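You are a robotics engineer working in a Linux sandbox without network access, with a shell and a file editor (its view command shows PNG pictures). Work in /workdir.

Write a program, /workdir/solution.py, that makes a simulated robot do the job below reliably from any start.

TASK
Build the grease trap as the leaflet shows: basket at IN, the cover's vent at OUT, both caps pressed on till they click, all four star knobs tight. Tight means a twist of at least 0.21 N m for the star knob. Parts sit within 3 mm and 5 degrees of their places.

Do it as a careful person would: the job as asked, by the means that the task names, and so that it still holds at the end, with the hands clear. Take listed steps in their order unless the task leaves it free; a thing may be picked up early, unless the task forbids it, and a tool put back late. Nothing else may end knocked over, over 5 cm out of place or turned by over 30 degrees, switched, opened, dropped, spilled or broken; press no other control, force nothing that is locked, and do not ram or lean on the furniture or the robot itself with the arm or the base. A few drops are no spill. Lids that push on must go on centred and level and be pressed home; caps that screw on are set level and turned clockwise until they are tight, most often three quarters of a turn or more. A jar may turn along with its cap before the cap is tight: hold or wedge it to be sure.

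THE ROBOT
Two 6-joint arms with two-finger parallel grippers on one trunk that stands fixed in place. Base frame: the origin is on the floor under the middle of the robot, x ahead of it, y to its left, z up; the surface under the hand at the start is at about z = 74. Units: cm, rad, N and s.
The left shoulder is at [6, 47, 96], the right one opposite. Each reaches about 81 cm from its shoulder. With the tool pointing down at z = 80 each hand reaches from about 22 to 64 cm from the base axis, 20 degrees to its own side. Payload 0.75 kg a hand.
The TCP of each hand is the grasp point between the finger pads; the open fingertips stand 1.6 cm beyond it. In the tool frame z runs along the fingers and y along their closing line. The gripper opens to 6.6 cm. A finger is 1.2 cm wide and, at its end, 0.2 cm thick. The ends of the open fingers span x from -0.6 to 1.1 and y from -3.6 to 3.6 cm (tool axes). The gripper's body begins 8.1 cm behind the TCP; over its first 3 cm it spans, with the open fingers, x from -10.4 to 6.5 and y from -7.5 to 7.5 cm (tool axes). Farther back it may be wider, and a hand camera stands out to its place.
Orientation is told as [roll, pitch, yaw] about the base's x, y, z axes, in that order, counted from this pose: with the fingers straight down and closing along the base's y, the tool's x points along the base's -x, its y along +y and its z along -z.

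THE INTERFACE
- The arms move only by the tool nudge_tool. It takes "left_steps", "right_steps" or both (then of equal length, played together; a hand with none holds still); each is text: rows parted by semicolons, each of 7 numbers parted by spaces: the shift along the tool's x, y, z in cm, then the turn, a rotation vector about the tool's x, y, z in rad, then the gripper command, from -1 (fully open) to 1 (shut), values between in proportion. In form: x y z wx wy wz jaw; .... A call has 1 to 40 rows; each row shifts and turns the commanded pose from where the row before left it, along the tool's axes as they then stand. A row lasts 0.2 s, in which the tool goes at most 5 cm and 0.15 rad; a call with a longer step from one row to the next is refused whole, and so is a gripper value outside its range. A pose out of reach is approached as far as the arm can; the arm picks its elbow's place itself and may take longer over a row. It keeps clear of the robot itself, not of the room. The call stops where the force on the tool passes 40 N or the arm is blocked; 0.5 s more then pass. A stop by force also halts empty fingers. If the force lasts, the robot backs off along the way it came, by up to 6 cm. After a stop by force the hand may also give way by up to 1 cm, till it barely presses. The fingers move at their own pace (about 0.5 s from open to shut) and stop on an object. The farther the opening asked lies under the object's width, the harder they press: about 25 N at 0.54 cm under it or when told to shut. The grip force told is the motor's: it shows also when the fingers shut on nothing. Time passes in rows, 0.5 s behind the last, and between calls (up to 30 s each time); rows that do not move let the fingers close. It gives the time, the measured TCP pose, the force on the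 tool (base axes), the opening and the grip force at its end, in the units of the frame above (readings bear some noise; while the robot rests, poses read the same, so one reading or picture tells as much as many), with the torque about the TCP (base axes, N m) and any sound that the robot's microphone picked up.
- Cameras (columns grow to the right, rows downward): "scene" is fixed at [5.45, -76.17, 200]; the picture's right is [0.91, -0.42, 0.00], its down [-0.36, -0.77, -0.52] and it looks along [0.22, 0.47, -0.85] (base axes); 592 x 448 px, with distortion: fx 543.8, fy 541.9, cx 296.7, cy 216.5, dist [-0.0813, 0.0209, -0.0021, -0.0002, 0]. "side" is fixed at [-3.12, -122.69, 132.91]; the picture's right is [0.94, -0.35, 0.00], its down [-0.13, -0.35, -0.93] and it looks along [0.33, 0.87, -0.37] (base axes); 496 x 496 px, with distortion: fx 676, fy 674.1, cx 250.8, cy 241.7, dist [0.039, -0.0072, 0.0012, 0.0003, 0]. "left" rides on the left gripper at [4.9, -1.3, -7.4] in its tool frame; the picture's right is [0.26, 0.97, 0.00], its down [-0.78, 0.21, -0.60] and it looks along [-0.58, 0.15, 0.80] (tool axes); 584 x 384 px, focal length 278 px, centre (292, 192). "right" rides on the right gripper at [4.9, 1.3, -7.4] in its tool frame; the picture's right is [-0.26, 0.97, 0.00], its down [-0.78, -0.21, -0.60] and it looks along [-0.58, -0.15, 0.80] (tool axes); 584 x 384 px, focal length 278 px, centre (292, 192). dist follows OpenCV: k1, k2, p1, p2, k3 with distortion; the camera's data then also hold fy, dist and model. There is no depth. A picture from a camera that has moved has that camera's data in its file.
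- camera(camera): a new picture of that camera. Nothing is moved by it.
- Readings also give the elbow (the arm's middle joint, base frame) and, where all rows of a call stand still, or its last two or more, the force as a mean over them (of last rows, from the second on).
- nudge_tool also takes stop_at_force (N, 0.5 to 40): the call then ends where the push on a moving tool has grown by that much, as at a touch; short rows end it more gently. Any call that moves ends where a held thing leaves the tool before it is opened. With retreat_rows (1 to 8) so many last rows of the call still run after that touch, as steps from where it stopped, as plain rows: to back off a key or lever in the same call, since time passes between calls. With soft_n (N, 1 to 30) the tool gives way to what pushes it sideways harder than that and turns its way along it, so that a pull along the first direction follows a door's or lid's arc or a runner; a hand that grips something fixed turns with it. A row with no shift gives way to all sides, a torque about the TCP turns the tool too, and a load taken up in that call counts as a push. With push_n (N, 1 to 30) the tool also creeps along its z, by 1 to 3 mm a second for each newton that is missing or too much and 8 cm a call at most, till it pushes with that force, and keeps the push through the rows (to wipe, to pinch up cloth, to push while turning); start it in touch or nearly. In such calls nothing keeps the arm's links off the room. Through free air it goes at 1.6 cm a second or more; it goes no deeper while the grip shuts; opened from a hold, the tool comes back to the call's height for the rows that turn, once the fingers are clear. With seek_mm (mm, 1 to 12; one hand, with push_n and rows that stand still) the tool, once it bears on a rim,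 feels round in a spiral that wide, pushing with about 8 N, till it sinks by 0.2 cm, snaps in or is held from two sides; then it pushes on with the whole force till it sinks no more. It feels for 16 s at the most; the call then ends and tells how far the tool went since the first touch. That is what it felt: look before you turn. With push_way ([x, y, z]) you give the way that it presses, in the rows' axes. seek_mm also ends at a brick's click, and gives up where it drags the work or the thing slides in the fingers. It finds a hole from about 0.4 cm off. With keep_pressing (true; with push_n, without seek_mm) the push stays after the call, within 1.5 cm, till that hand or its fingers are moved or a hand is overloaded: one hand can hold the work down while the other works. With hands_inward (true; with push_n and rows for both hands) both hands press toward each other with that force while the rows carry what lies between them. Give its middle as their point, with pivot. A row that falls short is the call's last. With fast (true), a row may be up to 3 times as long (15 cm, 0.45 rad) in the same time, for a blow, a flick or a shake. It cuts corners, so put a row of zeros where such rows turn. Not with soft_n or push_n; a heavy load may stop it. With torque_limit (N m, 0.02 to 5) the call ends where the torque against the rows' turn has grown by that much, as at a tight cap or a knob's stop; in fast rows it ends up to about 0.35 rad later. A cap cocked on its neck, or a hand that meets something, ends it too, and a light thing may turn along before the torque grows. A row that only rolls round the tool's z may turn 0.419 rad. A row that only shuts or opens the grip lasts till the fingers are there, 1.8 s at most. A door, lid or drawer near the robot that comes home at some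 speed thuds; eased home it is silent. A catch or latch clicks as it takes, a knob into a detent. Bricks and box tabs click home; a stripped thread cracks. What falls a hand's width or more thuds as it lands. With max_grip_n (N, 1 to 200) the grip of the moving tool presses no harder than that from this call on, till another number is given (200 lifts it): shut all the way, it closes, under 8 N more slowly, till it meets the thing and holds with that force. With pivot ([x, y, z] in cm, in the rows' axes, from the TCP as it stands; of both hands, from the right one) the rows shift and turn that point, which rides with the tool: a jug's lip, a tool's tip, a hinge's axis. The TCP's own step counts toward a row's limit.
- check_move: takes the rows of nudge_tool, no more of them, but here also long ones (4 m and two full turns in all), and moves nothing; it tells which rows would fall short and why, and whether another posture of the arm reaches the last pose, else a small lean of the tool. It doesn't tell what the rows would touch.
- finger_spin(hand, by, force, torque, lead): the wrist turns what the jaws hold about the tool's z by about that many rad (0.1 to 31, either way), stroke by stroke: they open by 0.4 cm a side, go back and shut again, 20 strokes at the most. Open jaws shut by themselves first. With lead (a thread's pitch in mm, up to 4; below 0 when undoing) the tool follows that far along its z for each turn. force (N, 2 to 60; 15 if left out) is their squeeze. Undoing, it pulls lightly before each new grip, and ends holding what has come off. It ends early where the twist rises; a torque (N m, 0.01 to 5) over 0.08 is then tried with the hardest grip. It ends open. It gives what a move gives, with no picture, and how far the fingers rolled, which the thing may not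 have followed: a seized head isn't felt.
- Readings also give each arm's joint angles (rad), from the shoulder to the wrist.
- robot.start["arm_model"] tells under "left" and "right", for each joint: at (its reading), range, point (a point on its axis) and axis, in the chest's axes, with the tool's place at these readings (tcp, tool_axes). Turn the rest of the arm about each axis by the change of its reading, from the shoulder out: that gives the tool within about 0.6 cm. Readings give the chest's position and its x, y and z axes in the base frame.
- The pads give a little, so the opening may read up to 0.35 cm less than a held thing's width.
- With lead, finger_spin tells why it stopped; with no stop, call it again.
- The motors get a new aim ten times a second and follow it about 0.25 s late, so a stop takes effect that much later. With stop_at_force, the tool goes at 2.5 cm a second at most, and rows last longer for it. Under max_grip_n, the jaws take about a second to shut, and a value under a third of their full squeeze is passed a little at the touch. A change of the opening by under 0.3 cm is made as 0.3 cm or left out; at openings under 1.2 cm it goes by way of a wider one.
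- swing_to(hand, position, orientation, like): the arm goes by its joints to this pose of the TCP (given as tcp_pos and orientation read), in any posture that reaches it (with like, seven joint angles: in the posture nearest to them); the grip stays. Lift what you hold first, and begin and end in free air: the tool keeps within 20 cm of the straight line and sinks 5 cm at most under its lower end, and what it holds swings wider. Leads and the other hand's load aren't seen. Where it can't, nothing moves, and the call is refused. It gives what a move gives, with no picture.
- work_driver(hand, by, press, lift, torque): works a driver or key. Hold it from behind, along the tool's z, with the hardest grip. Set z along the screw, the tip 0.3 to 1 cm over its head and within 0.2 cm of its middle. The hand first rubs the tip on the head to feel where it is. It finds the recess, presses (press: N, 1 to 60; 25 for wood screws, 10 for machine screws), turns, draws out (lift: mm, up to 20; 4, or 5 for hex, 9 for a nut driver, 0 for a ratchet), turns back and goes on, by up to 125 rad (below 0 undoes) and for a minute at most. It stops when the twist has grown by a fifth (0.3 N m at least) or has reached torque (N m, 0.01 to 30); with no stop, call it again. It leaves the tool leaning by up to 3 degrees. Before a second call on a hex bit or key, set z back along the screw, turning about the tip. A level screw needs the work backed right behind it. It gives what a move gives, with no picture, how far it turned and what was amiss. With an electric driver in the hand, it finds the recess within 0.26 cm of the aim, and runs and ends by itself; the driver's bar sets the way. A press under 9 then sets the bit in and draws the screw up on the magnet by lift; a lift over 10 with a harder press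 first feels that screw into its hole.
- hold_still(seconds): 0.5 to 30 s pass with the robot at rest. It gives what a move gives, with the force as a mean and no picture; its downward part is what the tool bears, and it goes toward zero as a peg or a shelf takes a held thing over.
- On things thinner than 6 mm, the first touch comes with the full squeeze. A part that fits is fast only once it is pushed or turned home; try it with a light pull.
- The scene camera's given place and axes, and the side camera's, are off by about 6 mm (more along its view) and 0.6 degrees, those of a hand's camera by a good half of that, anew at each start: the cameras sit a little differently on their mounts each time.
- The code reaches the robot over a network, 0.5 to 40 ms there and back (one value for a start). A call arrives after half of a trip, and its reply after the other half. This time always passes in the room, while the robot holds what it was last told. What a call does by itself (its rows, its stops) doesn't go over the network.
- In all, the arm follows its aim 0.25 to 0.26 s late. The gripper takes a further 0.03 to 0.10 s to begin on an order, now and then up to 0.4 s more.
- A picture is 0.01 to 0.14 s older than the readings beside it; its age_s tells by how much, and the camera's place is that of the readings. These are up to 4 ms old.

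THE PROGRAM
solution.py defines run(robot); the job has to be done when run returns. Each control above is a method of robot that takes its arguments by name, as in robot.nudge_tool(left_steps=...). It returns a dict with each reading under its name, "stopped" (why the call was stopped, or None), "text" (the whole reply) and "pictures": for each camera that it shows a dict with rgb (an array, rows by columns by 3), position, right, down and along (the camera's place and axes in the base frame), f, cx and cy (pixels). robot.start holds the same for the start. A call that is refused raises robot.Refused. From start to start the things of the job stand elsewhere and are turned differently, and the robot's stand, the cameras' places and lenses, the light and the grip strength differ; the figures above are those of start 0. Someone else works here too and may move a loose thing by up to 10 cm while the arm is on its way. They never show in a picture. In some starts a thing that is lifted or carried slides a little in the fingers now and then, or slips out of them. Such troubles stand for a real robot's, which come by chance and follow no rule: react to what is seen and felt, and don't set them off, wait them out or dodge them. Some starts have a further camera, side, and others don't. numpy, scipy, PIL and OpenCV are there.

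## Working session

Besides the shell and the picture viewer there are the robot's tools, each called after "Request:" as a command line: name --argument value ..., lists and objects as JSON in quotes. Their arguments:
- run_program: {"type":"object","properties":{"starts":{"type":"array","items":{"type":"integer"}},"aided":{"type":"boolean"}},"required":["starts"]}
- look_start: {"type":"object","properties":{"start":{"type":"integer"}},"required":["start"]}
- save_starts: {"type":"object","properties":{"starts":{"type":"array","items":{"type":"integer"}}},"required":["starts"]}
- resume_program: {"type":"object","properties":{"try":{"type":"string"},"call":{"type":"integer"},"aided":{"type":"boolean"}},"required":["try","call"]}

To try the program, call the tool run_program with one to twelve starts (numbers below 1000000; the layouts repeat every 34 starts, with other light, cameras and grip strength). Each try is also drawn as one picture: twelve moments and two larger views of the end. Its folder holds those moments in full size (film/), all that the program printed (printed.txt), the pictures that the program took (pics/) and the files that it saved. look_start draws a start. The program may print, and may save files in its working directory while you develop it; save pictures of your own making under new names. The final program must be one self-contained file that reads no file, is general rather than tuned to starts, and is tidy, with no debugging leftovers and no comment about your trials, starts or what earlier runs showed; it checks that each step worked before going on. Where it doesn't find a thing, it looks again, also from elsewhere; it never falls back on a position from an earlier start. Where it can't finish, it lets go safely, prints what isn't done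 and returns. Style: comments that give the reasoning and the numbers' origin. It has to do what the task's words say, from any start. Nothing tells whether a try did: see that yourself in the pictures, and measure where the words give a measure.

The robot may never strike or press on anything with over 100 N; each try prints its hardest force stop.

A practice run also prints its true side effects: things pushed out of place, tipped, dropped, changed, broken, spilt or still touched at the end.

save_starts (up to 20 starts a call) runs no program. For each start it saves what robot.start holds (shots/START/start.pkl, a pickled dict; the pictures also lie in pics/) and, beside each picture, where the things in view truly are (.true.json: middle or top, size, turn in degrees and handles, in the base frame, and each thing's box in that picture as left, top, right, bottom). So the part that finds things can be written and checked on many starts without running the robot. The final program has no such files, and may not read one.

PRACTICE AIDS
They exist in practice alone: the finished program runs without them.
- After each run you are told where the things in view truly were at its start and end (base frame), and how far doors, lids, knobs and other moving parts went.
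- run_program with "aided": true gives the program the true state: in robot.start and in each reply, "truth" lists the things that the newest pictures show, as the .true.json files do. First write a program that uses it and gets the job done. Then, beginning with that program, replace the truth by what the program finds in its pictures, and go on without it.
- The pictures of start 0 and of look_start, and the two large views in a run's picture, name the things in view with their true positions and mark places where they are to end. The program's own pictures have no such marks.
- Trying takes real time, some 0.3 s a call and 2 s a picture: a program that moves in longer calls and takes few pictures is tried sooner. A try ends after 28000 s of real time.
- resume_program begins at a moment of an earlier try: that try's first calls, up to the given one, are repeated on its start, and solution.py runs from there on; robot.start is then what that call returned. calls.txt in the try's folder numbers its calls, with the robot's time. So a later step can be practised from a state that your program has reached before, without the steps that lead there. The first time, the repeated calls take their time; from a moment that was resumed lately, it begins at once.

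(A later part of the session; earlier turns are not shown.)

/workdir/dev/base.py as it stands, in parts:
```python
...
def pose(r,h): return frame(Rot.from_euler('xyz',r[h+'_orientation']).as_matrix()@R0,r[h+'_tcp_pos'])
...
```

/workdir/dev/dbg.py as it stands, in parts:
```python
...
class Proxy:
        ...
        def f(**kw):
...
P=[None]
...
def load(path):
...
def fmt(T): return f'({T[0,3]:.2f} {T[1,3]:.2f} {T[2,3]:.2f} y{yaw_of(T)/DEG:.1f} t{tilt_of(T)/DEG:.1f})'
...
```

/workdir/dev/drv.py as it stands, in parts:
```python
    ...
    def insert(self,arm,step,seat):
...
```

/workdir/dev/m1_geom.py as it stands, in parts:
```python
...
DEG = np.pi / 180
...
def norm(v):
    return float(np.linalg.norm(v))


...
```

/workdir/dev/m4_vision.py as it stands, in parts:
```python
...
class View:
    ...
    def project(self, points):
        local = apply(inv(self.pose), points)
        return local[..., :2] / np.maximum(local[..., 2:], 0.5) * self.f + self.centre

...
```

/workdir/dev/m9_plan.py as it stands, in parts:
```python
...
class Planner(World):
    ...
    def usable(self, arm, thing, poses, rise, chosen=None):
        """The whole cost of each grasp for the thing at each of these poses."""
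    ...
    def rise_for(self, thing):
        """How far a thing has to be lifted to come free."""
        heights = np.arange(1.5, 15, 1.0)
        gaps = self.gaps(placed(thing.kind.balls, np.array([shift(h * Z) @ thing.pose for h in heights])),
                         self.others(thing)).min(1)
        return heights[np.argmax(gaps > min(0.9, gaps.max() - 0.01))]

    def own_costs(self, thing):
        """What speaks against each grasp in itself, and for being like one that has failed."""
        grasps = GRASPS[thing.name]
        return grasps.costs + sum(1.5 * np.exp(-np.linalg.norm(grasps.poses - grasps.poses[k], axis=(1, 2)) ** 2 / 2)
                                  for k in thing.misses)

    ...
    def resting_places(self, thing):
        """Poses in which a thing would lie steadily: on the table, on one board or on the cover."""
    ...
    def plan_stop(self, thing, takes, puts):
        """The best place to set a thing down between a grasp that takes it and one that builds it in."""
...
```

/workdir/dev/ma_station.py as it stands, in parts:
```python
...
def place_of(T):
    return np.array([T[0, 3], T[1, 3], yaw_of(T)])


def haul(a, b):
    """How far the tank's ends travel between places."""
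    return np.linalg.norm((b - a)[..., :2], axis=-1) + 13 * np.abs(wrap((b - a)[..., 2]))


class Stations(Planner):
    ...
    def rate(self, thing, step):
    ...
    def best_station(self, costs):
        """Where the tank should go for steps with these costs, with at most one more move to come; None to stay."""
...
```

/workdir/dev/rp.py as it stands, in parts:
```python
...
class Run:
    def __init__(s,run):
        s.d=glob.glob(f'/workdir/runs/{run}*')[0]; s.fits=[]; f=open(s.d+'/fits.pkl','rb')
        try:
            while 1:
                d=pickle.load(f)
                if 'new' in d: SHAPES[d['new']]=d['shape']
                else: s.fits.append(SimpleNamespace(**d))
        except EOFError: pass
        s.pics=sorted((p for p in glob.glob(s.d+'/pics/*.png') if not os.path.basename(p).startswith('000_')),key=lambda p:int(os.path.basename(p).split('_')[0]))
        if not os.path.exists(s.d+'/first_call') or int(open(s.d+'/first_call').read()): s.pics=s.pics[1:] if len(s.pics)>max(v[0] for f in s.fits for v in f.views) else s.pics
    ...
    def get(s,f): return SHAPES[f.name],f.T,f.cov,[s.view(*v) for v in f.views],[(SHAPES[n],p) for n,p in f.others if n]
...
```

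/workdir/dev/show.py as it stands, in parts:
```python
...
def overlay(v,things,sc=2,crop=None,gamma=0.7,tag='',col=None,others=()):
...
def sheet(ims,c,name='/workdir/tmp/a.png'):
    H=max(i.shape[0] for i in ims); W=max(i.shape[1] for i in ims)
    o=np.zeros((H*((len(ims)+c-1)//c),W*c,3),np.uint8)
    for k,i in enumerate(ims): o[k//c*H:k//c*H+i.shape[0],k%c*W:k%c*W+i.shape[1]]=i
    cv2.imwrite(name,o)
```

```bash
cd /workdir; for s in 16 29; do echo == $s; grep -E "TRIAL|LAB|STOP|SOUND|insert" runs/030_start$s/out.txt | sed -e 's/LAB //' -e 's/the left tool went since the first touch/went/' -e 's/; the commanded.*//' | grep -v -E "undone|lifted|turn-0.35|STOP" | cut -c1-150; done
```

```text
== 16
60  insert left lean 15
60 CK insert0 200s cpu38
101 TRIAL 0 0 0 push
101 hover (0.14 -0.01 1.38 y-0.0 t0.3) [ 0.7 -0.5 -2.9] tw -0.09 
102 push (0.49 -0.53 0.90 y-0.0 t2.3) [ 0.6  0.4 11.8] tw -0.07 
103 turn-0.15 (0.56 -0.66 0.37 y-8.5 t0.5) [-0.1  2.1  9.5] tw 0.07 
105 turn-0.60 (0.31 -0.84 0.38 y-34.7 t0.7) [ 4.  -6.2  6.5] tw 0.08 
106 pull (0.19 -0.72 0.49 y-34.8 t0.2) [-1.9  1.4 -2.6] tw 0.02 
114 TRIAL 1 0 0 seek
114 hover (-0.02 0.05 1.32 y0.1 t0.0) [-4.5  6.1 -0.1] tw -0.09 
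115 push (0.19 -0.28 0.90 y-0.0 t0.7) [ 1.7 -0.7  6. ] tw -0.07 
116 seek (1.11 -0.20 0.38 y-0.4 t0.7) [ 2.6 -2.1  3.7] tw -0.08 went: [0.92, 0.18, -0.51] | stopped in row 10 (left hand): it sank and bea
117 turn-0.15 (1.14 -0.33 0.42 y-8.8 t0.7) [0.4 0.1 9.4] tw 0.09 
119 turn-0.60 (1.16 -0.31 0.43 y-34.6 t1.0) [ 3.4 -3.5 -0.6] tw 0.09 
120 pull (1.05 -0.16 0.74 y-34.7 t0.6) [-0.7  1.4 -2. ] tw 0.10 
129 TRIAL 2 0.25 0 seek
129 hover (0.10 0.02 1.31 y0.5 t0.4) [ 1.   0.1 -2.7] tw 0.01 
130 push (0.47 -0.45 0.88 y0.5 t1.9) [ 1.4 -0.2 11. ] tw 0.09 
131 seek (0.81 -0.71 0.35 y-0.0 t1.9) [-0.3  0.4  3.8] tw 0.01 went: [0.34, -0.21, -0.5] | stopped in row 10 (left hand): it sank and bea
132 turn-0.15 (0.81 -0.79 0.37 y-8.5 t0.0) [-3.7  5.5  3.7] tw 0.08 
134 turn-0.60 (0.79 -0.82 0.38 y-34.2 t0.3) [ 5.  -6.2  2.2] tw 0.11 
135 pull (0.70 -0.70 0.43 y-34.3 t0.3) [ 0.6  0.3 -2.6] tw 0.07 
144 TRIAL 3 0 0.25 seek
144 hover (-0.05 0.17 1.30 y0.1 t0.1) [-4.1  3.1 -0.5] tw 0.09 
145 push (0.16 -0.06 0.91 y0.1 t0.6) [-1.3 -0.5  2. ] tw 0.04 
146 seek (0.35 0.16 0.51 y-0.9 t1.4) [-10.    5.6   9.1] tw -0.01 went: [0.17, 0.27, -0.38]
147 turn-0.15 (0.48 0.18 0.49 y-8.0 t0.2) [ 0.1 -1.8 12. ] tw 0.12 
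149 turn-0.60 (0.64 0.14 0.47 y-33.9 t0.4) [ 1.5 -2.9 10.6] tw 0.12 
150 pull (0.69 0.19 0.45 y-34.4 t0.1) [-3.2  1.9 -3.7] tw 0.05 
159 TRIAL 4 -0.25 0 seek
159 hover (-0.27 0.06 1.28 y0.0 t0.1) [ 5.  -7.  -1.2] tw -0.06 
160 push (-0.18 -0.02 0.89 y-0.0 t0.8) [ 2.8 -3.3  7.3] tw -0.03 
161 seek (0.38 0.23 0.57 y-0.0 t1.9) [ 1.2 -4.5 10.3] tw 0.01 went: [0.54, 0.3, -0.33]
162 turn-0.15 (0.42 0.24 0.55 y-8.4 t0.9) [-5.8  2.2 13.8] tw 0.13 
164 turn-0.60 (0.55 0.24 0.54 y-34.2 t1.2) [ 0.1 -3.8  4.7] tw 0.10 
165 pull (0.49 0.59 0.57 y-34.5 t0.4) [-2.4  2.6 -5. ] tw 0.12 
174 TRIAL 5 0 -0.25 seek
174 hover (0.03 -0.14 1.24 y0.2 t0.1) [ 0.9 -2.2 -1.9] tw 0.03 
175 push (0.34 -0.45 0.94 y0.1 t1.4) [ 1.7 -2.9  6.7] tw 0.00 
176 seek (0.82 -0.69 0.45 y0.1 t1.9) [ 1.2 -0.2  2.9] tw -0.02 went: [0.47, -0.2, -0.51] | stopped in row 10 (left hand): it sank and bea
177 turn-0.15 (0.84 -0.77 0.42 y-8.7 t0.2) [-5.4  5.5  4.4] tw 0.08 
179 turn-0.60 (0.79 -0.85 0.46 y-34.2 t0.4) [ 4.  -5.7  0.9] tw 0.08 
180 pull (0.73 -0.75 0.64 y-34.5 t0.1) [-0.9  1.5 -2.8] tw 0.05 
189 TRIAL 6 0 0 twist
189 hover (0.08 -0.02 1.20 y-0.2 t0.2) [ 5.  -5.1 -2. ] tw 0.09 
190 push (0.17 -0.12 0.94 y-0.3 t1.1) [ 3.2 -2.3  5.1] tw 0.05 
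191 pushtwist (0.17 -0.36 0.93 y-34.9 t1.1) [ 3.7 -5.7  7.2] tw 0.09 
192 pull (-0.03 -0.10 0.96 y-35.2 t0.3) [ 0.4  0.  -2.9] tw 0.08 
201 TRIAL 7 0 0 air
201 hover (-0.10 -0.07 1.47 y-0.4 t0.2) [ 0.7 -2.1 -1.8] tw 0.04 
202 z1.10 (0.02 0.08 0.93 y0.1 t0.3) [-0.6  0.1  1.1] tw -0.01 
203 z0.95 (-0.05 0.05 0.97 y0.0 t0.3) [-5.3  5.4 -0.9] tw 0.05 
204 z0.80 (-0.06 0.10 0.76 y0.0 t0.5) [-0.8 -0.1  0.4] tw 0.03 
205 z0.65 (-0.06 0.12 0.60 y0.1 t0.7) [-1.1  1.   3.2] tw 0.06 
206 z0.50 (-0.06 0.12 0.59 y0.1 t0.7) [-1.4  0.3  4.9] tw 0.08 
207 turn-0.15 (-0.01 0.12 0.59 y-8.4 t0.1) [ 5.9 -4.6  2. ] tw 0.01 
209 turn-0.60 (0.11 0.05 0.56 y-34.0 t0.1) [ 5.3 -5.4 -0.4] tw 0.08 
210 pull (-0.06 0.17 0.68 y-34.5 t0.6) [ 0.3  0.4 -8. ] tw 0.14 
218 TRIAL 8 0.12 0 air
218 hover (0.17 0.02 1.34 y0.1 t0.0) [-3.1  5.2 -0.7] tw -0.07 
219 z1.10 (0.05 -0.10 1.05 y-0.1 t0.2) [1.2 0.1 2.6] tw -0.01 
220 z0.95 (0.09 -0.09 1.03 y-0.2 t0.0) [ 2.4 -2.9 -2. ] tw 0.04 
221 z0.80 (0.11 -0.08 0.92 y-0.0 t0.1) [-0.4 -0.4  5.2] tw -0.05 
222 z0.65 (0.11 -0.07 0.92 y-0.0 t0.1) [0.6 0.  5.8] tw -0.05 
223 z0.50 (0.12 -0.08 0.92 y-0.0 t0.1) [ 0.8 -1.7 10.1] tw -0.08 
224 turn-0.15 (0.15 -0.12 0.93 y-8.2 t0.3) [ 5.1 -5.9  1.2] tw 0.11 
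226 turn-0.60 (0.13 -0.17 0.92 y-34.0 t0.3) [ 4.5 -5.8  0.9] tw 0.08 
227 pull (0.02 -0.04 1.12 y-34.4 t0.3) [-0.1 -1.  -2.7] tw 0.07 
236 TRIAL 9 0 0.12 air
236 hover (0.00 -0.02 1.39 y0.0 t0.2) [ 1.1 -0.7 -3. ] tw 0.05 
237 z1.10 (-0.09 0.06 1.01 y-0.2 t0.2) [-1.5  0.4  0.8] tw 0.09 
238 z0.95 (0.07 0.08 0.89 y-0.2 t0.1) [ 2.1 -1.2  1.3] tw -0.06 
239 z0.80 (-0.01 0.10 0.77 y-0.3 t0.1) [ 1.7 -2.1  1.9] tw -0.04 
240 z0.65 (-0.03 0.10 0.62 y0.2 t0.1) [-1.8  1.5  3.9] tw -0.14 
241 z0.50 (-0.03 0.10 0.62 y0.2 t0.1) [-1.9  1.   5.2] tw -0.09 
242 turn-0.15 (0.01 0.09 0.63 y-8.3 t0.4) [ 3.6 -2.3 -2.6] tw 0.06 
244 turn-0.60 (0.12 0.08 0.63 y-33.9 t0.5) [ 5.9 -5.5 -0.8] tw 0.10 
245 pull (0.00 0.18 0.73 y-34.3 t0.0) [-2.   0.6 -7.9] tw 0.12 
254 TRIAL 10 -0.12 0 air
254 hover (-0.03 -0.01 1.32 y0.1 t0.2) [-2.9  2.   1.4] tw 0.02 
255 z1.10 (-0.14 0.07 0.96 y0.0 t0.5) [-1.   1.7  0.7] tw -0.01 
256 z0.95 (-0.15 0.02 1.12 y-0.0 t0.1) [ 6.  -5.4 -1.5] tw 0.02 
257 z0.80 (-0.16 0.03 0.99 y-0.0 t0.1) [ 0.3 -1.1  2.5] tw -0.02 
258 z0.65 (-0.16 0.02 0.95 y-0.0 t0.1) [0.  0.8 3.9] tw -0.04 
259 z0.50 (-0.15 0.02 0.94 y-0.0 t0.1) [ 2.3 -2.  10.5] tw -0.03 
260 turn-0.15 (-0.14 0.04 0.91 y-8.4 t0.4) [ 5.  -5.   0.1] tw 0.05 
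262 turn-0.60 (-0.02 0.05 0.82 y-34.0 t0.1) [ 6.1 -5.3 -1.9] tw 0.11 
263 pull (-0.08 0.19 1.25 y-34.5 t0.1) [-0.2 -0.6 -3.1] tw 0.07 
272 TRIAL 11 0 -0.12 air
272 hover (-0.10 -0.22 1.35 y-0.2 t0.6) [ 4.9 -5.9 -1.3] tw 0.07 
273 z1.10 (-0.03 0.00 1.10 y0.2 t0.4) [-5.6  5.4 -0.5] tw -0.05 
274 z0.95 (0.05 -0.21 0.93 y-0.1 t0.1) [ 2.8 -1.4  4.2] tw 0.06 
275 z0.80 (0.06 -0.21 0.92 y-0.1 t0.1) [ 1.8 -2.7  9.7] tw 0.04 
276 z0.65 (0.06 -0.22 0.92 y0.1 t0.1) [ 1.7 -1.4  8.6] tw -0.09 
277 z0.50 (0.06 -0.22 0.92 y0.1 t0.2) [ 0.8 -0.7 10.9] tw -0.11 
278 turn-0.15 (0.18 -0.31 0.94 y-8.3 t0.4) [ 4.8 -6.8  1.8] tw 0.06 
280 turn-0.60 (0.26 -0.34 0.94 y-34.3 t0.3) [ 5.3 -6.1  1. ] tw 0.08 
281 pull (0.14 -0.17 1.07 y-34.4 t0.2) [-0.4  0.6 -3.8] tw 0.07 
    self.insert(arm, step, min(step.seats, key=lambda seat: norm(self.tank.pose @ seat - pose)))
  File "/workdir/dev/drv.py", line 98, in insert
== 29
83  insert left lean 15
83 CK insert0 254s cpu38
171 TRIAL 0 0 0 push
171 hover (0.08 0.03 1.21 y0.0 t0.3) [ 3.7 -8.5 -0.7] tw -0.02 
172 push (0.28 -0.34 0.96 y-0.4 t1.9) [ 0.4 -0.7  6.5] tw -0.05 
173 turn-0.15 (0.17 -0.42 0.95 y-8.7 t0.6) [ 2.8 -5.8  5.7] tw -0.00 
175 turn-0.60 (-0.01 -0.57 0.95 y-34.8 t0.7) [ 3.  -7.1  4.7] tw -0.01 
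176 pull (-0.09 -0.40 0.93 y-34.5 t0.5) [-0.6 -1.  -0.5] tw -0.02 
185 TRIAL 1 0 0 seek
185 hover (0.22 0.11 1.29 y0.0 t0.2) [  1.   -1.7 -11.9] tw 0.23 
186 push (0.73 -0.86 1.20 y-1.5 t3.2) [-1.2 -0.2  0.5] tw -0.18 
187 seek (0.96 -1.48 0.60 y-2.0 t3.9) [-5.7  7.9  4. ] tw -0.04 went: [0.11, -0.6, -0.58]
188 turn-0.15 (1.24 -1.75 0.57 y-7.9 t0.8) [-6.2  8.7  7.5] tw 0.22 
190 turn-0.60 (1.33 -1.72 0.58 y-33.8 t0.9) [ 1.5 -8.   2.6] tw 0.12 
191 pull (1.25 -1.53 0.59 y-33.9 t0.4) [-3.3  1.4 -2.1] tw 0.10 
200 TRIAL 2 0.25 0 seek
200 hover (0.30 0.00 1.28 y0.0 t0.2) [-2.6  6.5 -0.3] tw -0.01 
201 push (0.59 -0.44 0.91 y-0.1 t1.4) [-1.9  2.7  6.4] tw -0.05 
202 seek (1.12 -0.79 -0.02 y-0.1 t1.7) [-0.1  1.6 -0.5] tw 0.00 went: [0.46, -0.41, -0.94] | stopped in row 10 (left hand): it sank and be
203 turn-0.15 (1.09 -0.96 -0.01 y-8.8 t0.4) [ 3.5 -8.4 -0.1] tw 0.01 
205 turn-0.60 (0.99 -1.03 -0.03 y-34.7 t0.5) [ 2.4 -6.5 -0.3] tw 0.04 
206 pull (1.01 -0.85 0.00 y-34.8 t0.0) [ 0.8 -1.1 -4.1] tw -0.01 
215 TRIAL 3 0 0.25 seek
215 hover (-0.14 0.43 1.14 y0.4 t0.8) [ 0.1  0.9 -3.2] tw 0.05 
216 push (-0.06 -0.08 0.60 y-0.2 t1.2) [0.2 1.8 6.2] tw 0.09 
217 seek (-0.10 -0.12 0.56 y-3.3 t2.9) [-0.2 -8.7  9.7] tw -0.11 went: [-0.07, 0.04, -0.04]
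218 turn-0.15 (-0.13 -0.08 0.55 y-6.8 t0.9) [-4.8  1.3 10.7] tw 0.27 
220 turn-0.60 (-0.13 -0.07 0.53 y-32.4 t0.7) [ 0.3 -6.4 10. ] tw 0.07 
221 pull (-0.23 0.10 0.56 y-32.6 t0.9) [-2.9 -2.7  3.9] tw 0.16 
230 TRIAL 4 -0.25 0 seek
230 hover (-0.13 0.14 1.01 y0.2 t0.2) [  2.5  -2.  -10.5] tw 0.17 
231 push (0.16 -0.83 0.69 y-0.8 t2.7) [0.5 0.  1.2] tw -0.09 
232 seek (0.25 -1.10 0.64 y-3.5 t5.4) [-0.2 -3.6  9.3] tw 0.19 went: [-0.08, 0.02, -0.04]
233 turn-0.15 (0.17 -1.16 0.62 y-7.0 t0.7) [-4.6  3.4 13.8] tw 0.27 
235 turn-0.60 (0.21 -1.00 0.62 y-32.8 t0.9) [ 1.4 -8.6  8.9] tw 0.07 
236 pull (0.15 -0.79 0.62 y-32.4 t0.8) [-2.9  1.3  3.5] tw 0.20 
245 TRIAL 5 0 -0.25 seek
245 hover (0.05 -0.14 1.17 y-0.0 t0.3) [ 3.6 -9.9 -1.6] tw 0.08 
246 push (0.23 -0.47 0.86 y-0.6 t1.3) [ 0.8 -1.6  5.2] tw -0.05 
247 seek (0.46 -0.73 0.32 y-1.1 t1.9) [-1.9  1.4  1.2] tw 0.02 went: [0.18, -0.23, -0.54] | stopped in row 10 (left hand): it sank and be
248 turn-0.15 (0.38 -1.00 0.27 y-9.0 t0.6) [ 1.8 -7.6  0.7] tw 0.03 
250 turn-0.60 (0.06 -1.20 0.28 y-34.7 t0.5) [ 1.5 -8.   0. ] tw 0.06 
251 pull (0.18 -0.89 0.28 y-34.7 t0.3) [-1.3 -0.4 -3.4] tw 0.02 
260 TRIAL 6 0 0 twist
260 hover (0.13 0.04 1.37 y0.1 t0.2) [-3.   7.2  1. ] tw -0.11 
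261 push (0.44 -0.40 0.92 y0.3 t1.3) [-0.7 -1.1  6.8] tw -0.05 
262 pushtwist (-0.02 -0.79 0.42 y-34.2 t1.7) [ 0.1 -3.   7.5] tw -0.01 
263 pull (-0.01 -0.64 0.42 y-34.1 t1.4) [-0.1 -5.5 -0.6] tw 0.05 
272 TRIAL 7 0 0 air
272 hover (0.08 -0.21 1.48 y0.1 t0.3) [-1.6  7.2  0.9] tw 0.00 
273 z1.10 (0.05 -0.05 1.04 y-0.1 t0.1) [ 1.7 -6.4 -2.2] tw -0.01 
274 z0.95 (0.03 0.05 1.00 y-0.1 t0.0) [ 2.6 -8.1 -2.9] tw -0.08 
275 z0.80 (0.04 0.04 1.00 y-0.1 t0.3) [0.4 0.1 4.7] tw 0.08 
276 z0.65 (0.04 -0.01 0.99 y-0.1 t0.4) [-0.4  0.9  5.3] tw 0.02 
277 z0.50 (0.04 -0.04 0.96 y-0.2 t0.4) [-0.2  2.4  5.5] tw 0.00 
278 turn-0.15 (0.02 -0.11 0.97 y-8.5 t0.7) [ 2.9 -7.5 -1.5] tw 0.05 
280 turn-0.60 (0.01 -0.05 1.00 y-34.5 t0.6) [ 3.2 -7.2 -0.5] tw 0.02 
281 pull (-0.03 0.02 1.20 y-34.7 t0.5) [ 0.1 -2.6 -3.4] tw 0.05 
290 TRIAL 8 0.12 0 air
290 hover (0.06 -0.14 1.43 y-0.1 t0.3) [ 2.9 -6.4 -1.5] tw 0.01 
291 z1.10 (0.15 -0.01 1.17 y0.2 t0.1) [-1.4  1.8  2.8] tw -0.00 
292 z0.95 (0.17 -0.09 1.04 y0.0 t0.3) [ 0.8 -1.7  1.9] tw 0.00 
293 z0.80 (0.14 -0.08 0.98 y-0.2 t0.2) [ 0.7 -1.8  3.3] tw 0.00 
294 z0.65 (0.17 -0.12 0.98 y-0.2 t0.5) [-0.3 -0.6  3.9] tw -0.04 
295 z0.50 (0.19 -0.12 0.98 y-0.2 t0.5) [-2.1  0.1  4.7] tw -0.04 
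296 turn-0.15 (0.21 -0.32 0.97 y-8.6 t0.4) [ 1.6 -6.6 -1.7] tw 0.02 
298 turn-0.60 (0.16 -0.38 0.95 y-34.8 t0.3) [ 2.3 -7.1 -0.5] tw 0.05 
299 pull (0.09 -0.12 1.02 y-34.8 t0.5) [ 0.6  1.  -5. ] tw -0.02 
308 TRIAL 9 0 0.12 air
308 hover (-0.05 0.06 1.25 y-0.3 t0.0) [ 2.8 -8.2 -2.4] tw -0.10 
309 z1.10 (-0.01 0.40 0.96 y0.4 t0.1) [-1.7  2.2  1.1] tw -0.02 
310 z0.95 (0.05 -0.21 1.24 y-0.3 t0.3) [-1.7  3.9  0.5] tw 0.03 
311 z0.80 (-0.02 -0.17 0.98 y-0.3 t0.4) [ 2.3 -2.8  2.8] tw -0.01 
312 z0.65 (0.01 -0.19 0.97 y-0.3 t0.5) [ 1.2 -0.7  3.4] tw -0.05 
313 z0.50 (0.02 -0.21 0.97 y-0.3 t0.6) [-0.3 -0.3  4.3] tw -0.01 
314 turn-0.15 (0.05 -0.46 0.96 y-8.4 t0.6) [ 1.6 -7.5 -1.6] tw 0.02 
316 turn-0.60 (0.00 -0.46 1.02 y-34.4 t0.5) [ 2.9 -6.6 -0.9] tw 0.05 
317 pull (-0.04 -0.46 1.37 y-34.6 t0.2) [-0.6  0.6 -3.8] tw 0.01 
326 TRIAL 10 -0.12 0 air
326 hover (-0.11 0.01 1.31 y-0.0 t0.2) [-1.7  6.4  0.5] tw 0.02 
327 z1.10 (-0.12 -0.03 1.11 y-0.1 t0.2) [ 0.2 -1.9  1.3] tw -0.02 
328 z0.95 (0.00 0.08 1.10 y0.3 t0.3) [-3.6  6.6 -0.3] tw 0.03 
329 z0.80 (-0.08 0.07 0.91 y0.1 t0.1) [ 0.  -2.2  3. ] tw -0.05 
330 z0.65 (-0.15 0.06 0.80 y0.3 t0.2) [-1.   3.6 -0.1] tw 0.07 
331 z0.50 (-0.22 0.08 0.61 y0.6 t0.3) [-1.   2.7  3.7] tw 0.13 
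332 turn-0.15 (-0.15 -0.04 0.60 y-8.0 t0.2) [  3.8 -10.3  -1.5] tw 0.23 
334 turn-0.60 (-0.23 0.00 0.59 y-34.0 t0.1) [ 2.8 -7.7 -3. ] tw 0.22 
335 pull (-0.30 0.17 0.60 y-34.0 t0.6) [-1.3  0.3 -6. ] tw 0.03 
344 TRIAL 11 0 -0.12 air
344 hover (-0.03 -0.26 1.30 y-0.2 t0.3) [-3.7  6.8  0.2] tw 0.04 
345 z1.10 (0.12 -0.19 1.18 y-0.1 t0.3) [-0.2 -0.6  2.2] tw -0.05 
346 z0.95 (0.15 -0.05 0.98 y0.0 t0.4) [0.3 0.1 2.9] tw -0.01 
347 z0.80 (0.14 -0.04 0.99 y0.1 t0.5) [-0.6  3.1  4.1] tw -0.02 
348 z0.65 (0.14 -0.04 0.99 y0.1 t0.5) [0.7 2.8 5.6] tw -0.04 
349 z0.50 (0.14 -0.05 0.99 y0.1 t0.5) [-1.5  2.9  5.4] tw -0.04 
350 turn-0.15 (0.13 -0.26 0.98 y-8.4 t0.1) [ 2.2 -7.4 -0.2] tw 0.09 
352 turn-0.60 (0.13 -0.13 0.98 y-34.3 t0.4) [ 2.8 -7.9 -1.3] tw 0.02 
353 pull (0.15 0.13 1.02 y-34.5 t0.7) [ 0.7  0.2 -2.5] tw -0.05 
    self.insert(arm, step, min(step.seats, key=lambda seat: norm(self.tank.pose @ seat - pose)))
  File "/workdir/dev/drv.py", line 98, in insert
```

```bash
cd /workdir; export OMP_NUM_THREADS=1; grep -E "held" runs/030_start29/out.txt | tail -8 | cut -c1-170;  grep -E "held" runs/030_start16/out.txt | tail -6 | cut -c1-170; python - <<'E'
import sys; sys.path.insert(0,'dev')
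from rp import *
ims=[]
for run,n0 in (('030_start29',326),('030_start16',236)):
    R=Run(run)
    F=[f for f in R.fits if f.by=='fit_held' and f.n<=n0]; f=F[-1]
    sh,T,cov,views,others=R.get(f)
    tank=[o for o in others if o[0].radius>15 and o[0].half[2]>5 and abs(o[1][2,3]-74.2)<.5 and abs(o[0].half[0]-13)<.2 and o[0].half[1]<11][0]
    for v in views:
        c=v.project(f.res[0][:3,3]).astype(int); r=70 if norm(v.pose[:3,3]-f.res[0][:3,3])<14 else 35
        ims.append(overlay(v,[(sh,f.res[0]),tank],420/2/r*1.6,[c[0]-r,c[1]-r,c[0]+r,c[1]+r],tag=run,others=[]))
sheet(ims,2)
E
```

```text
241   held 0.44 n174 (-10.09 -8.80 13.88 y0.5 t1.6) hold [-0.47  0.08  1.7 ] E[0.14 0.07 0.24] Y52 T0 | tank E[0.24 0.11 0.23] Y-9 T0
247    STOP nudge_tool stopped in row 10 (left hand): it sank and bears again, or is held from two sides; the commanded pose is now the measured one
256   held 0.45 n172 (-9.93 -8.94 14.88 y1.7 t4.0) hold [-0.5   0.05  1.61] E[0.16 0.01 0.24] Y52 T4 | tank E[0.15 0.07 0.24] Y-9 T0
268   held 0.36 n175 (-9.55 -10.07 14.73 y2.1 t1.6) hold [-0.51  0.06  1.59] E[0.16 0.09 0.23] Y51 T3 | tank E[0.18 0.01 0.26] Y-12 T0
286   held 0.42 n175 (-9.88 -9.02 14.68 y-0.2 t1.0) hold [-0.68 -0.    1.6 ] E[0.09 0.16 0.21] Y48 T2 | tank E[0.1  0.1  0.16] Y-12 T0
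304   held 0.40 n179 (-9.93 -8.91 14.91 y0.0 t0.6) hold [-0.54  0.03  1.61] E[0.16 0.06 0.24] Y49 T1 | tank E[0.22 0.01 0.24] Y-12 T0
322   held 0.42 n179 (-10.03 -8.94 14.78 y-0.3 t0.6) hold [-0.57  0.02  1.62] E[0.16 0.02 0.22] Y48 T1 | tank E[ 0.22 -0.01  0.27] Y-12 T0
340   held 0.44 n177 (-9.84 -8.90 14.90 y0.5 t1.4) hold [-0.57  0.03  1.57] E[0.19 0.04 0.23] Y49 T0 | tank E[0.24 0.   0.27] Y-12 T0
185   held 0.53 n91 (-9.95 -8.82 14.86 y89.4 t0.7) hold [-0.06  0.09  1.84] E[0.45 0.24 0.03] Y-58 T2 | tank E[0.51 0.23 0.03] Y-88 T0
197   held 0.56 n90 (-10.08 -9.01 14.77 y90.3 t0.1) hold [-0.06  0.15  1.9 ] E[ 0.51  0.35 -0.02] Y-57 T1 | tank E[0.53 0.26 0.01] Y-88 T0
215   held 0.58 n91 (-9.86 -8.46 14.78 y89.1 t1.3) hold [-0.06  0.11  1.87] E[0.5  0.29 0.02] Y-58 T1 | tank E[0.44 0.24 0.04] Y-88 T0
232   held 0.54 n90 (-10.03 -8.89 14.88 y89.8 t0.7) hold [-0.07  0.13  1.88] E[ 0.52  0.37 -0.03] Y-57 T1 | tank E[0.48 0.27 0.  ] Y-88 T0
250   held 0.52 n93 (-9.84 -8.82 14.80 y89.6 t1.1) hold [-0.12  0.05  1.82] E[0.39 0.22 0.08] Y-57 T1 | tank E[0.47 0.21 0.04] Y-87 T0
268   held 0.52 n91 (-9.83 -8.85 14.83 y89.8 t0.5) hold [-0.12  0.04  1.8 ] E[0.37 0.24 0.13] Y-57 T1 | tank E[0.44 0.2  0.04] Y-87 T0
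```

View /workdir/tmp/a.png

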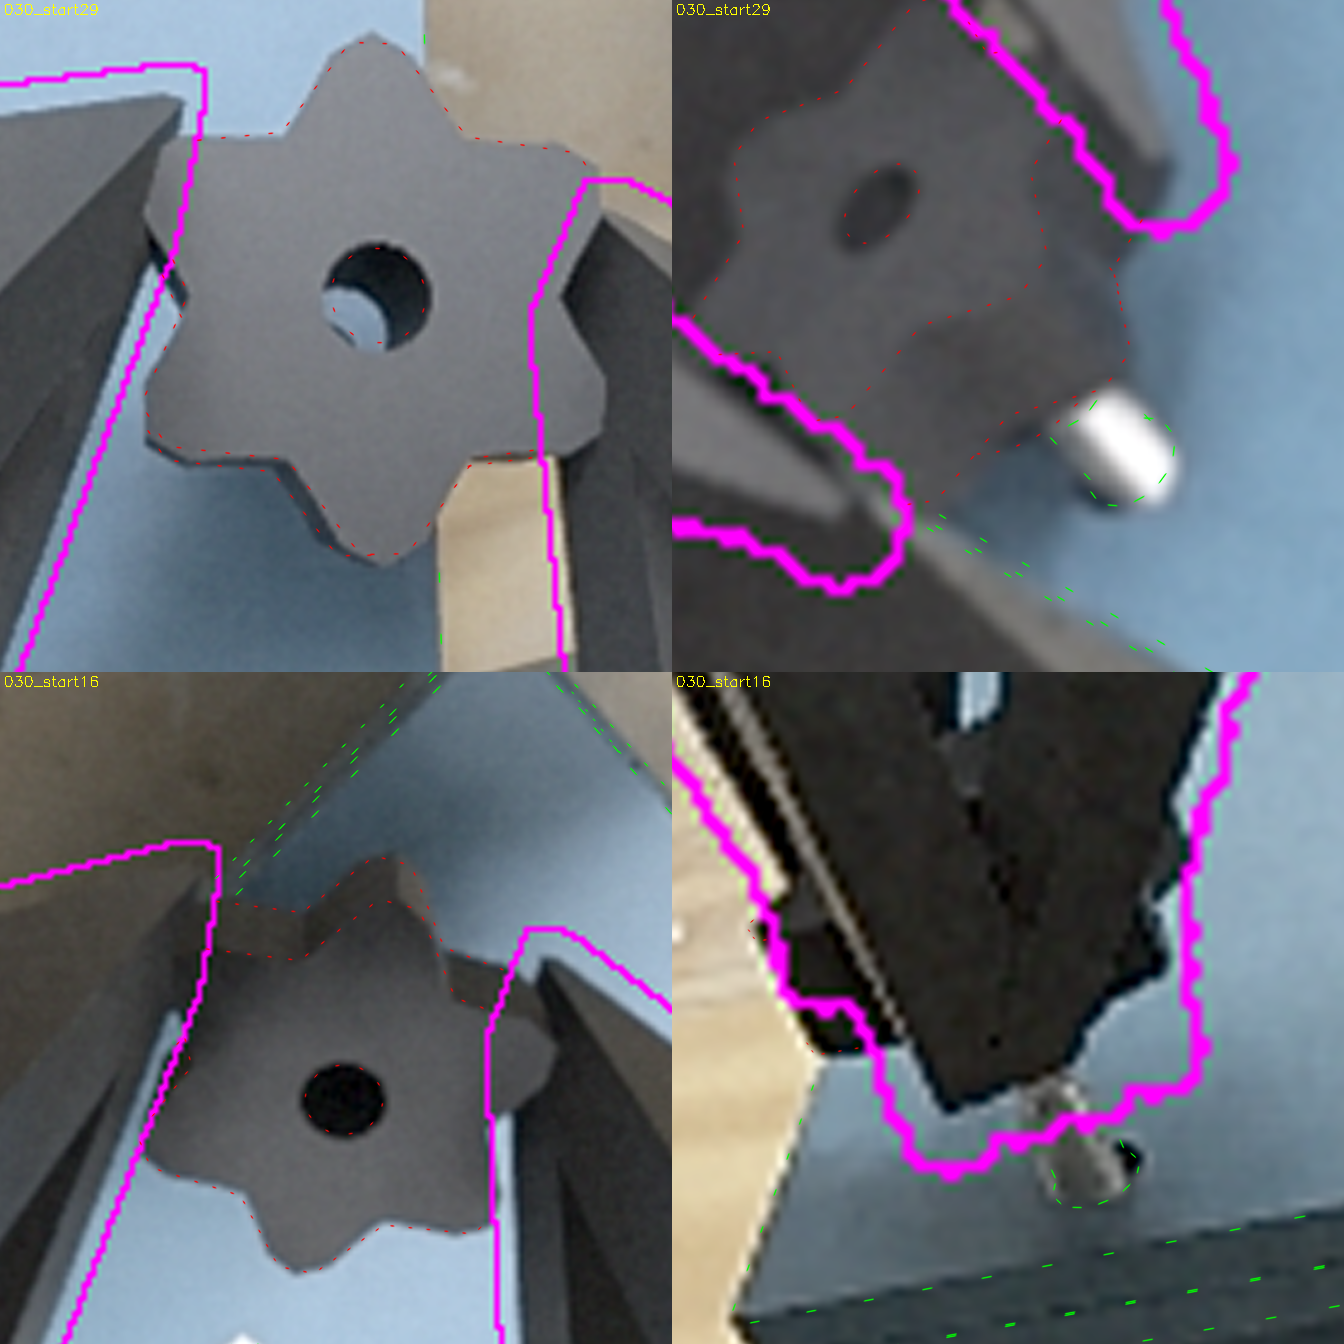

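```bash
cd /workdir; export OMP_NUM_THREADS=1
ls runs/029_start1/ck_8*; cat tmp/t21.py | head -40; cat > tmp/t30.py <<'E'
import sys; sys.path.insert(0,'dev')
from me_main import *
import dbg; from dbg import *
dbg.P[0]=SimpleNamespace(n=0)
w=load('runs/029_start1/ck_817.pkl')
step=STEPS[11]; t=w.part
print(fmt(w.tank.pose),fmt(t.pose),[(x.name,fmt(x.pose)) for x in w.things])
own=w.own_costs(t); goals=w.tank.pose@step.seats
takes={a:w.usable(a,t,t.pose[None],w.rise_for(t))[0]+own for a in w.arms}
puts={a:1.5*np.max([w.usable(a,t,goals@way,step.clear) for way in step.turns],0) for a in w.arms}
for a in w.arms: print(a.name,takes[a].min(),puts[a].min(),(takes[a]+puts[a]).min())
pl=w.resting_places(t); print(len(pl))
r=w.plan_stop(t,takes,{a:puts[a].min(0)+own for a in w.arms}); print(r[0])
c=w.rate(t,step); k=np.argsort(c)[:5]; print(c[k],w.stations[k]*[1,1,1/DEG]); print(c[np.argmin(haul(place_of(w.tank.pose),w.stations))])
print(w.best_station(np.c_[c,w.station_costs[:,12:]]))
print('stations',len(w.stations),w.stations.min(0),w.stations.max(0))
E
python tmp/t30.py
```

```text
runs/029_start1/ck_813.pkl
runs/029_start1/ck_817.pkl
runs/029_start1/ck_821.pkl
runs/029_start1/ck_825.pkl
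runs/029_start1/ck_829.pkl
runs/029_start1/ck_833.pkl
runs/029_start1/ck_837.pkl
runs/029_start1/ck_84.pkl
import sys; sys.path.insert(0,'/workdir/dev')
from offline import *
f=lambda p:'(%.0f,%.0f,%.0f)'%(p[0],p[1],p[2]/DEG)
for s in map(int,sys.argv[1:]):
    w=world(s); t0=time.time(); w.rate_stations(); out=[f'{s} n{len(w.stations)} {time.time()-t0:.0f}s',f(place_of(w.tank.pose))]; t0=time.time()
    for step in STEPS:
        t=w.choose(step)
        try: p=w.station_for(t,step)
        except Setback: p=None
        if p is not None: out.append('->'+f(p)); w.set_tank(level_poses(p[None])[0])
        txt=step.name[:3]+':'
        for n in range(3):
            try: arm,g,pose,fin=w.plan(t,step)
            except Setback as e: txt+='FAIL'; pose=w.tank.pose@step.seat; t.pose=pose; break
            G=GRASPS[t.name].poses[g]; L=lambda T:round(np.arccos(min(1,-(T@G)[2,2]))/DEG)
            txt+=f'{arm.name[0]}{L(t.pose)}/{L(pose)}'+('' if fin else '@(%.0f,%.0f,%.0f)'%tuple(pose[:3,3])); t.pose=pose
            if fin: break
        t.seat=inv(w.tank.pose)@t.pose; out.append(txt)
        if step.name=='cover':
            w.things=[x for x in w.things if x.seat is None and x is not w.tank or x.name in('inlet pipe','outlet tee')]; w.tank=Thing('closed tank',w.tank.pose); w.things.append(w.tank)
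        if step.name=='star knob': out[-1]+='d%.0f'%min(norm((t.pose[:3,3]-a.shoulder)[:2]) for a in w.arms)
    print(' '.join(out),f'{time.time()-t0:.0f}s',flush=True)
(40.24 2.90 74.21 y-89.2 t0.4) (29.06 9.35 76.11 y-148.2 t89.6) [('closed tank', '(40.24 2.90 74.21 y-89.2 t0.4)'), ('rack', '(54.78 -34.37 74.00 y-90.5 t0.0)'), ('board', '(48.45 42.68 74.00 y-0.3 t0.0)'), ('vent cap', '(44.20 16.80 74.87 y0.0 t0.8)'), ('star knob', '(29.06 9.35 76.11 y-148.2 t89.6)'), ('star knob', '(41.33 49.78 74.11 y17.5 t3.6)')]
left inf 0.3082335092008691 inf
right inf 0.059209537746335916 inf
1005
inf
[5.52 5.52 5.52 5.53 5.53] [[ 48.   -5.  -50. ]
 [ 49.5  -5.  -50. ]
 [ 51.   -5.  -60. ]
 [ 49.5  -3.5 -50. ]
 [ 52.5  -3.5 -60. ]]
6.354123541779834
[45.   -5.   -2.79]
stations 2684 [ 39.   -11.    -3.14] [58.5  10.    2.97]
```

```bash
cd /workdir; export OMP_NUM_THREADS=1; grep -E "found" runs/029_start1/out.txt | cut -c1-150; awk '$1>=785 && $1<=817' runs/029_start1/out.txt | cut -c1-200; python - <<'E'
import sys; sys.path.insert(0,'dev')
from rp import *
R=Run('029_start1')
for f in R.fits:
    if 797<=f.n<=813 and f.name=='star knob' and f.res and f.res[1]>0.3: print(f.n,f.by,f.name,len(f.views),f.res and (fmt(f.res[0]),round(f.res[1],2),f.res[2]),fmt(f.T))
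print([(t['centre'],t['tilt']) for t in [f for f in R.fits if f.n<=800][-1].truth if t['name']=='star knob'])
E
```

```text
42  found full rack (54.78 -34.37 73.77 y-90.5 t0.2) E[-0.22 -0.47 -0.  ] Y-90 T0
42  found basket (71.15 -50.86 73.66 y88.8 t5.6) E[-0.13 -0.59 -0.37] Y-91 T0
42  found outlet tee (58.09 -50.46 75.37 y45.0 t58.1) E[-0.28 -0.47 -0.19] Y45 T58
50  found cover (68.10 32.32 74.86 y-19.4 t0.2) E[ 0.31 -0.49  0.08] Y-19 T0
50  found board (48.45 42.68 73.29 y-0.3 t0.1) truth?
50  found rodding cap (41.98 26.05 74.84 y0.0 t1.0) E[ 0.36 -0.26  0.09] Y179 T0
50  found vent cap (44.20 16.80 74.87 y0.0 t0.8) E[ 0.3  -0.31  0.07] Y-127 T0
50  found star knob (29.06 9.35 76.11 y-148.2 t89.6) E[-11.13 -26.63   0.52] Y179 T0
50  found star knob (40.93 34.99 74.84 y-1.5 t0.7) E[ 0.34 -0.31  0.04] Y179 T0
50  found star knob (47.33 41.43 74.87 y-1.6 t0.7) E[ 0.33 -0.28  0.07] Y179 T0
50  found star knob (41.33 49.78 74.11 y17.5 t3.6) E[ 0.38 -0.22  0.11] Y-42 T0
785    knob (-10.00 8.90 13.77 y-114.6 t0.0) [([48.9, 13.4, 88.5], 157.0)]
790    twist 0.13 2.77 q6 -2.89
793    knob (-10.00 8.90 13.70 y-112.7 t0.0) [([48.9, 13.4, 88.4], -142.0)]
797    twist 0.10 2.81 q6 -2.88
800    knob (-10.00 8.90 13.57 y-115.2 t0.0) [([48.8, 13.4, 88.3], -84.0)]
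805    STOP nudge_tool stopped in row 12 (left hand): the torque grew by the amount asked; the commanded pose is now the measured one
806    twist 0.30 2.7 q6 0.88
807    twist 0.35 2.74 q6 0.82
808    twist 0.41 2.74 q6 0.76
809    twist 0.43 2.74 q6 0.70
810    twist 0.50 2.74 q6 0.64
813    knob (-10.00 8.90 13.56 y-89.0 t0.0) [([48.9, 13.4, 88.3], -178.0)]
813  screwed (-10.00 8.90 13.56 y-89.0 t0.0) E[ 0.04 -0.45  0.26] Y-178 T0
813 === WORK 11 star knob
813 CK step11 1689s cpu120
813  RECOVER False
817  rec closed tank True (40.24 2.90 74.21 y-89.2 t0.4) E[ 0.13 -0.31  0.04] Y-89 T0
817 === WORK 11 star knob
817 CK step11 1712s cpu134
817  RECOVER True
798 see_knob star knob 1 ('(50.68 6.02 88.31 y-94.8 t0.2)', np.float64(0.59), 113) (50.95 5.92 88.30 y-95.5 t0.1)
805 see_knob star knob 1 ('(50.67 6.00 88.27 y-88.6 t0.3)', np.float64(0.58), 114) (50.97 5.91 88.26 y-95.5 t0.3)
805 see_knob star knob 1 ('(50.67 6.00 88.27 y-88.3 t0.3)', np.float64(0.6), 113) (50.97 5.91 88.26 y-75.5 t0.3)
813 see_knob star knob 1 ('(50.74 5.97 88.27 y-95.5 t0.3)', np.float64(0.57), 113) (51.02 5.87 88.28 y-95.6 t0.3)
[([45.3, -19.8, 88.3], 0), ([60.9, -11.2, 88.3], 0), ([51.1, 6.3, 88.8], 0), ([41.3, 29.4, 75.6], 0)]
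```

```bash
cd /workdir; export OMP_NUM_THREADS=1; sed -i "s#s.d=glob.glob(f'/workdir/runs/{run}\*')\[0\]#s.d=sorted(glob.glob(f'/workdir/runs/{run}*'))[0]#" dev/rp.py; python - <<'E'
import sys; sys.path.insert(0,'dev')
from rp import *
R=Run('029_start1')
F=[f for f in R.fits if f.n==50 and f.name=='star knob']
for f in F: print(f.n,f.by,f.name,len(f.views),f.res and (fmt(f.res[0]),round(f.res[1],2),f.res[2]))
f=F[0]; sh,T,cov,views,others=R.get(f)
sheet([overlay(v,[(sh,f.res[0])],1.2,None,tag='',others=others) for v in views],2)
E
```

```text
50 survey star knob 4 ('(29.06 9.35 76.11 y-148.2 t89.6)', np.float64(0.76), 93)
50 survey star knob 4 ('(40.93 34.99 74.84 y-1.5 t0.7)', np.float64(0.58), 312)
50 survey star knob 4 ('(47.33 41.43 74.87 y-1.6 t0.7)', np.float64(0.63), 439)
50 survey star knob 4 ('(41.33 49.78 74.11 y17.5 t3.6)', np.float64(0.49), 371)
```

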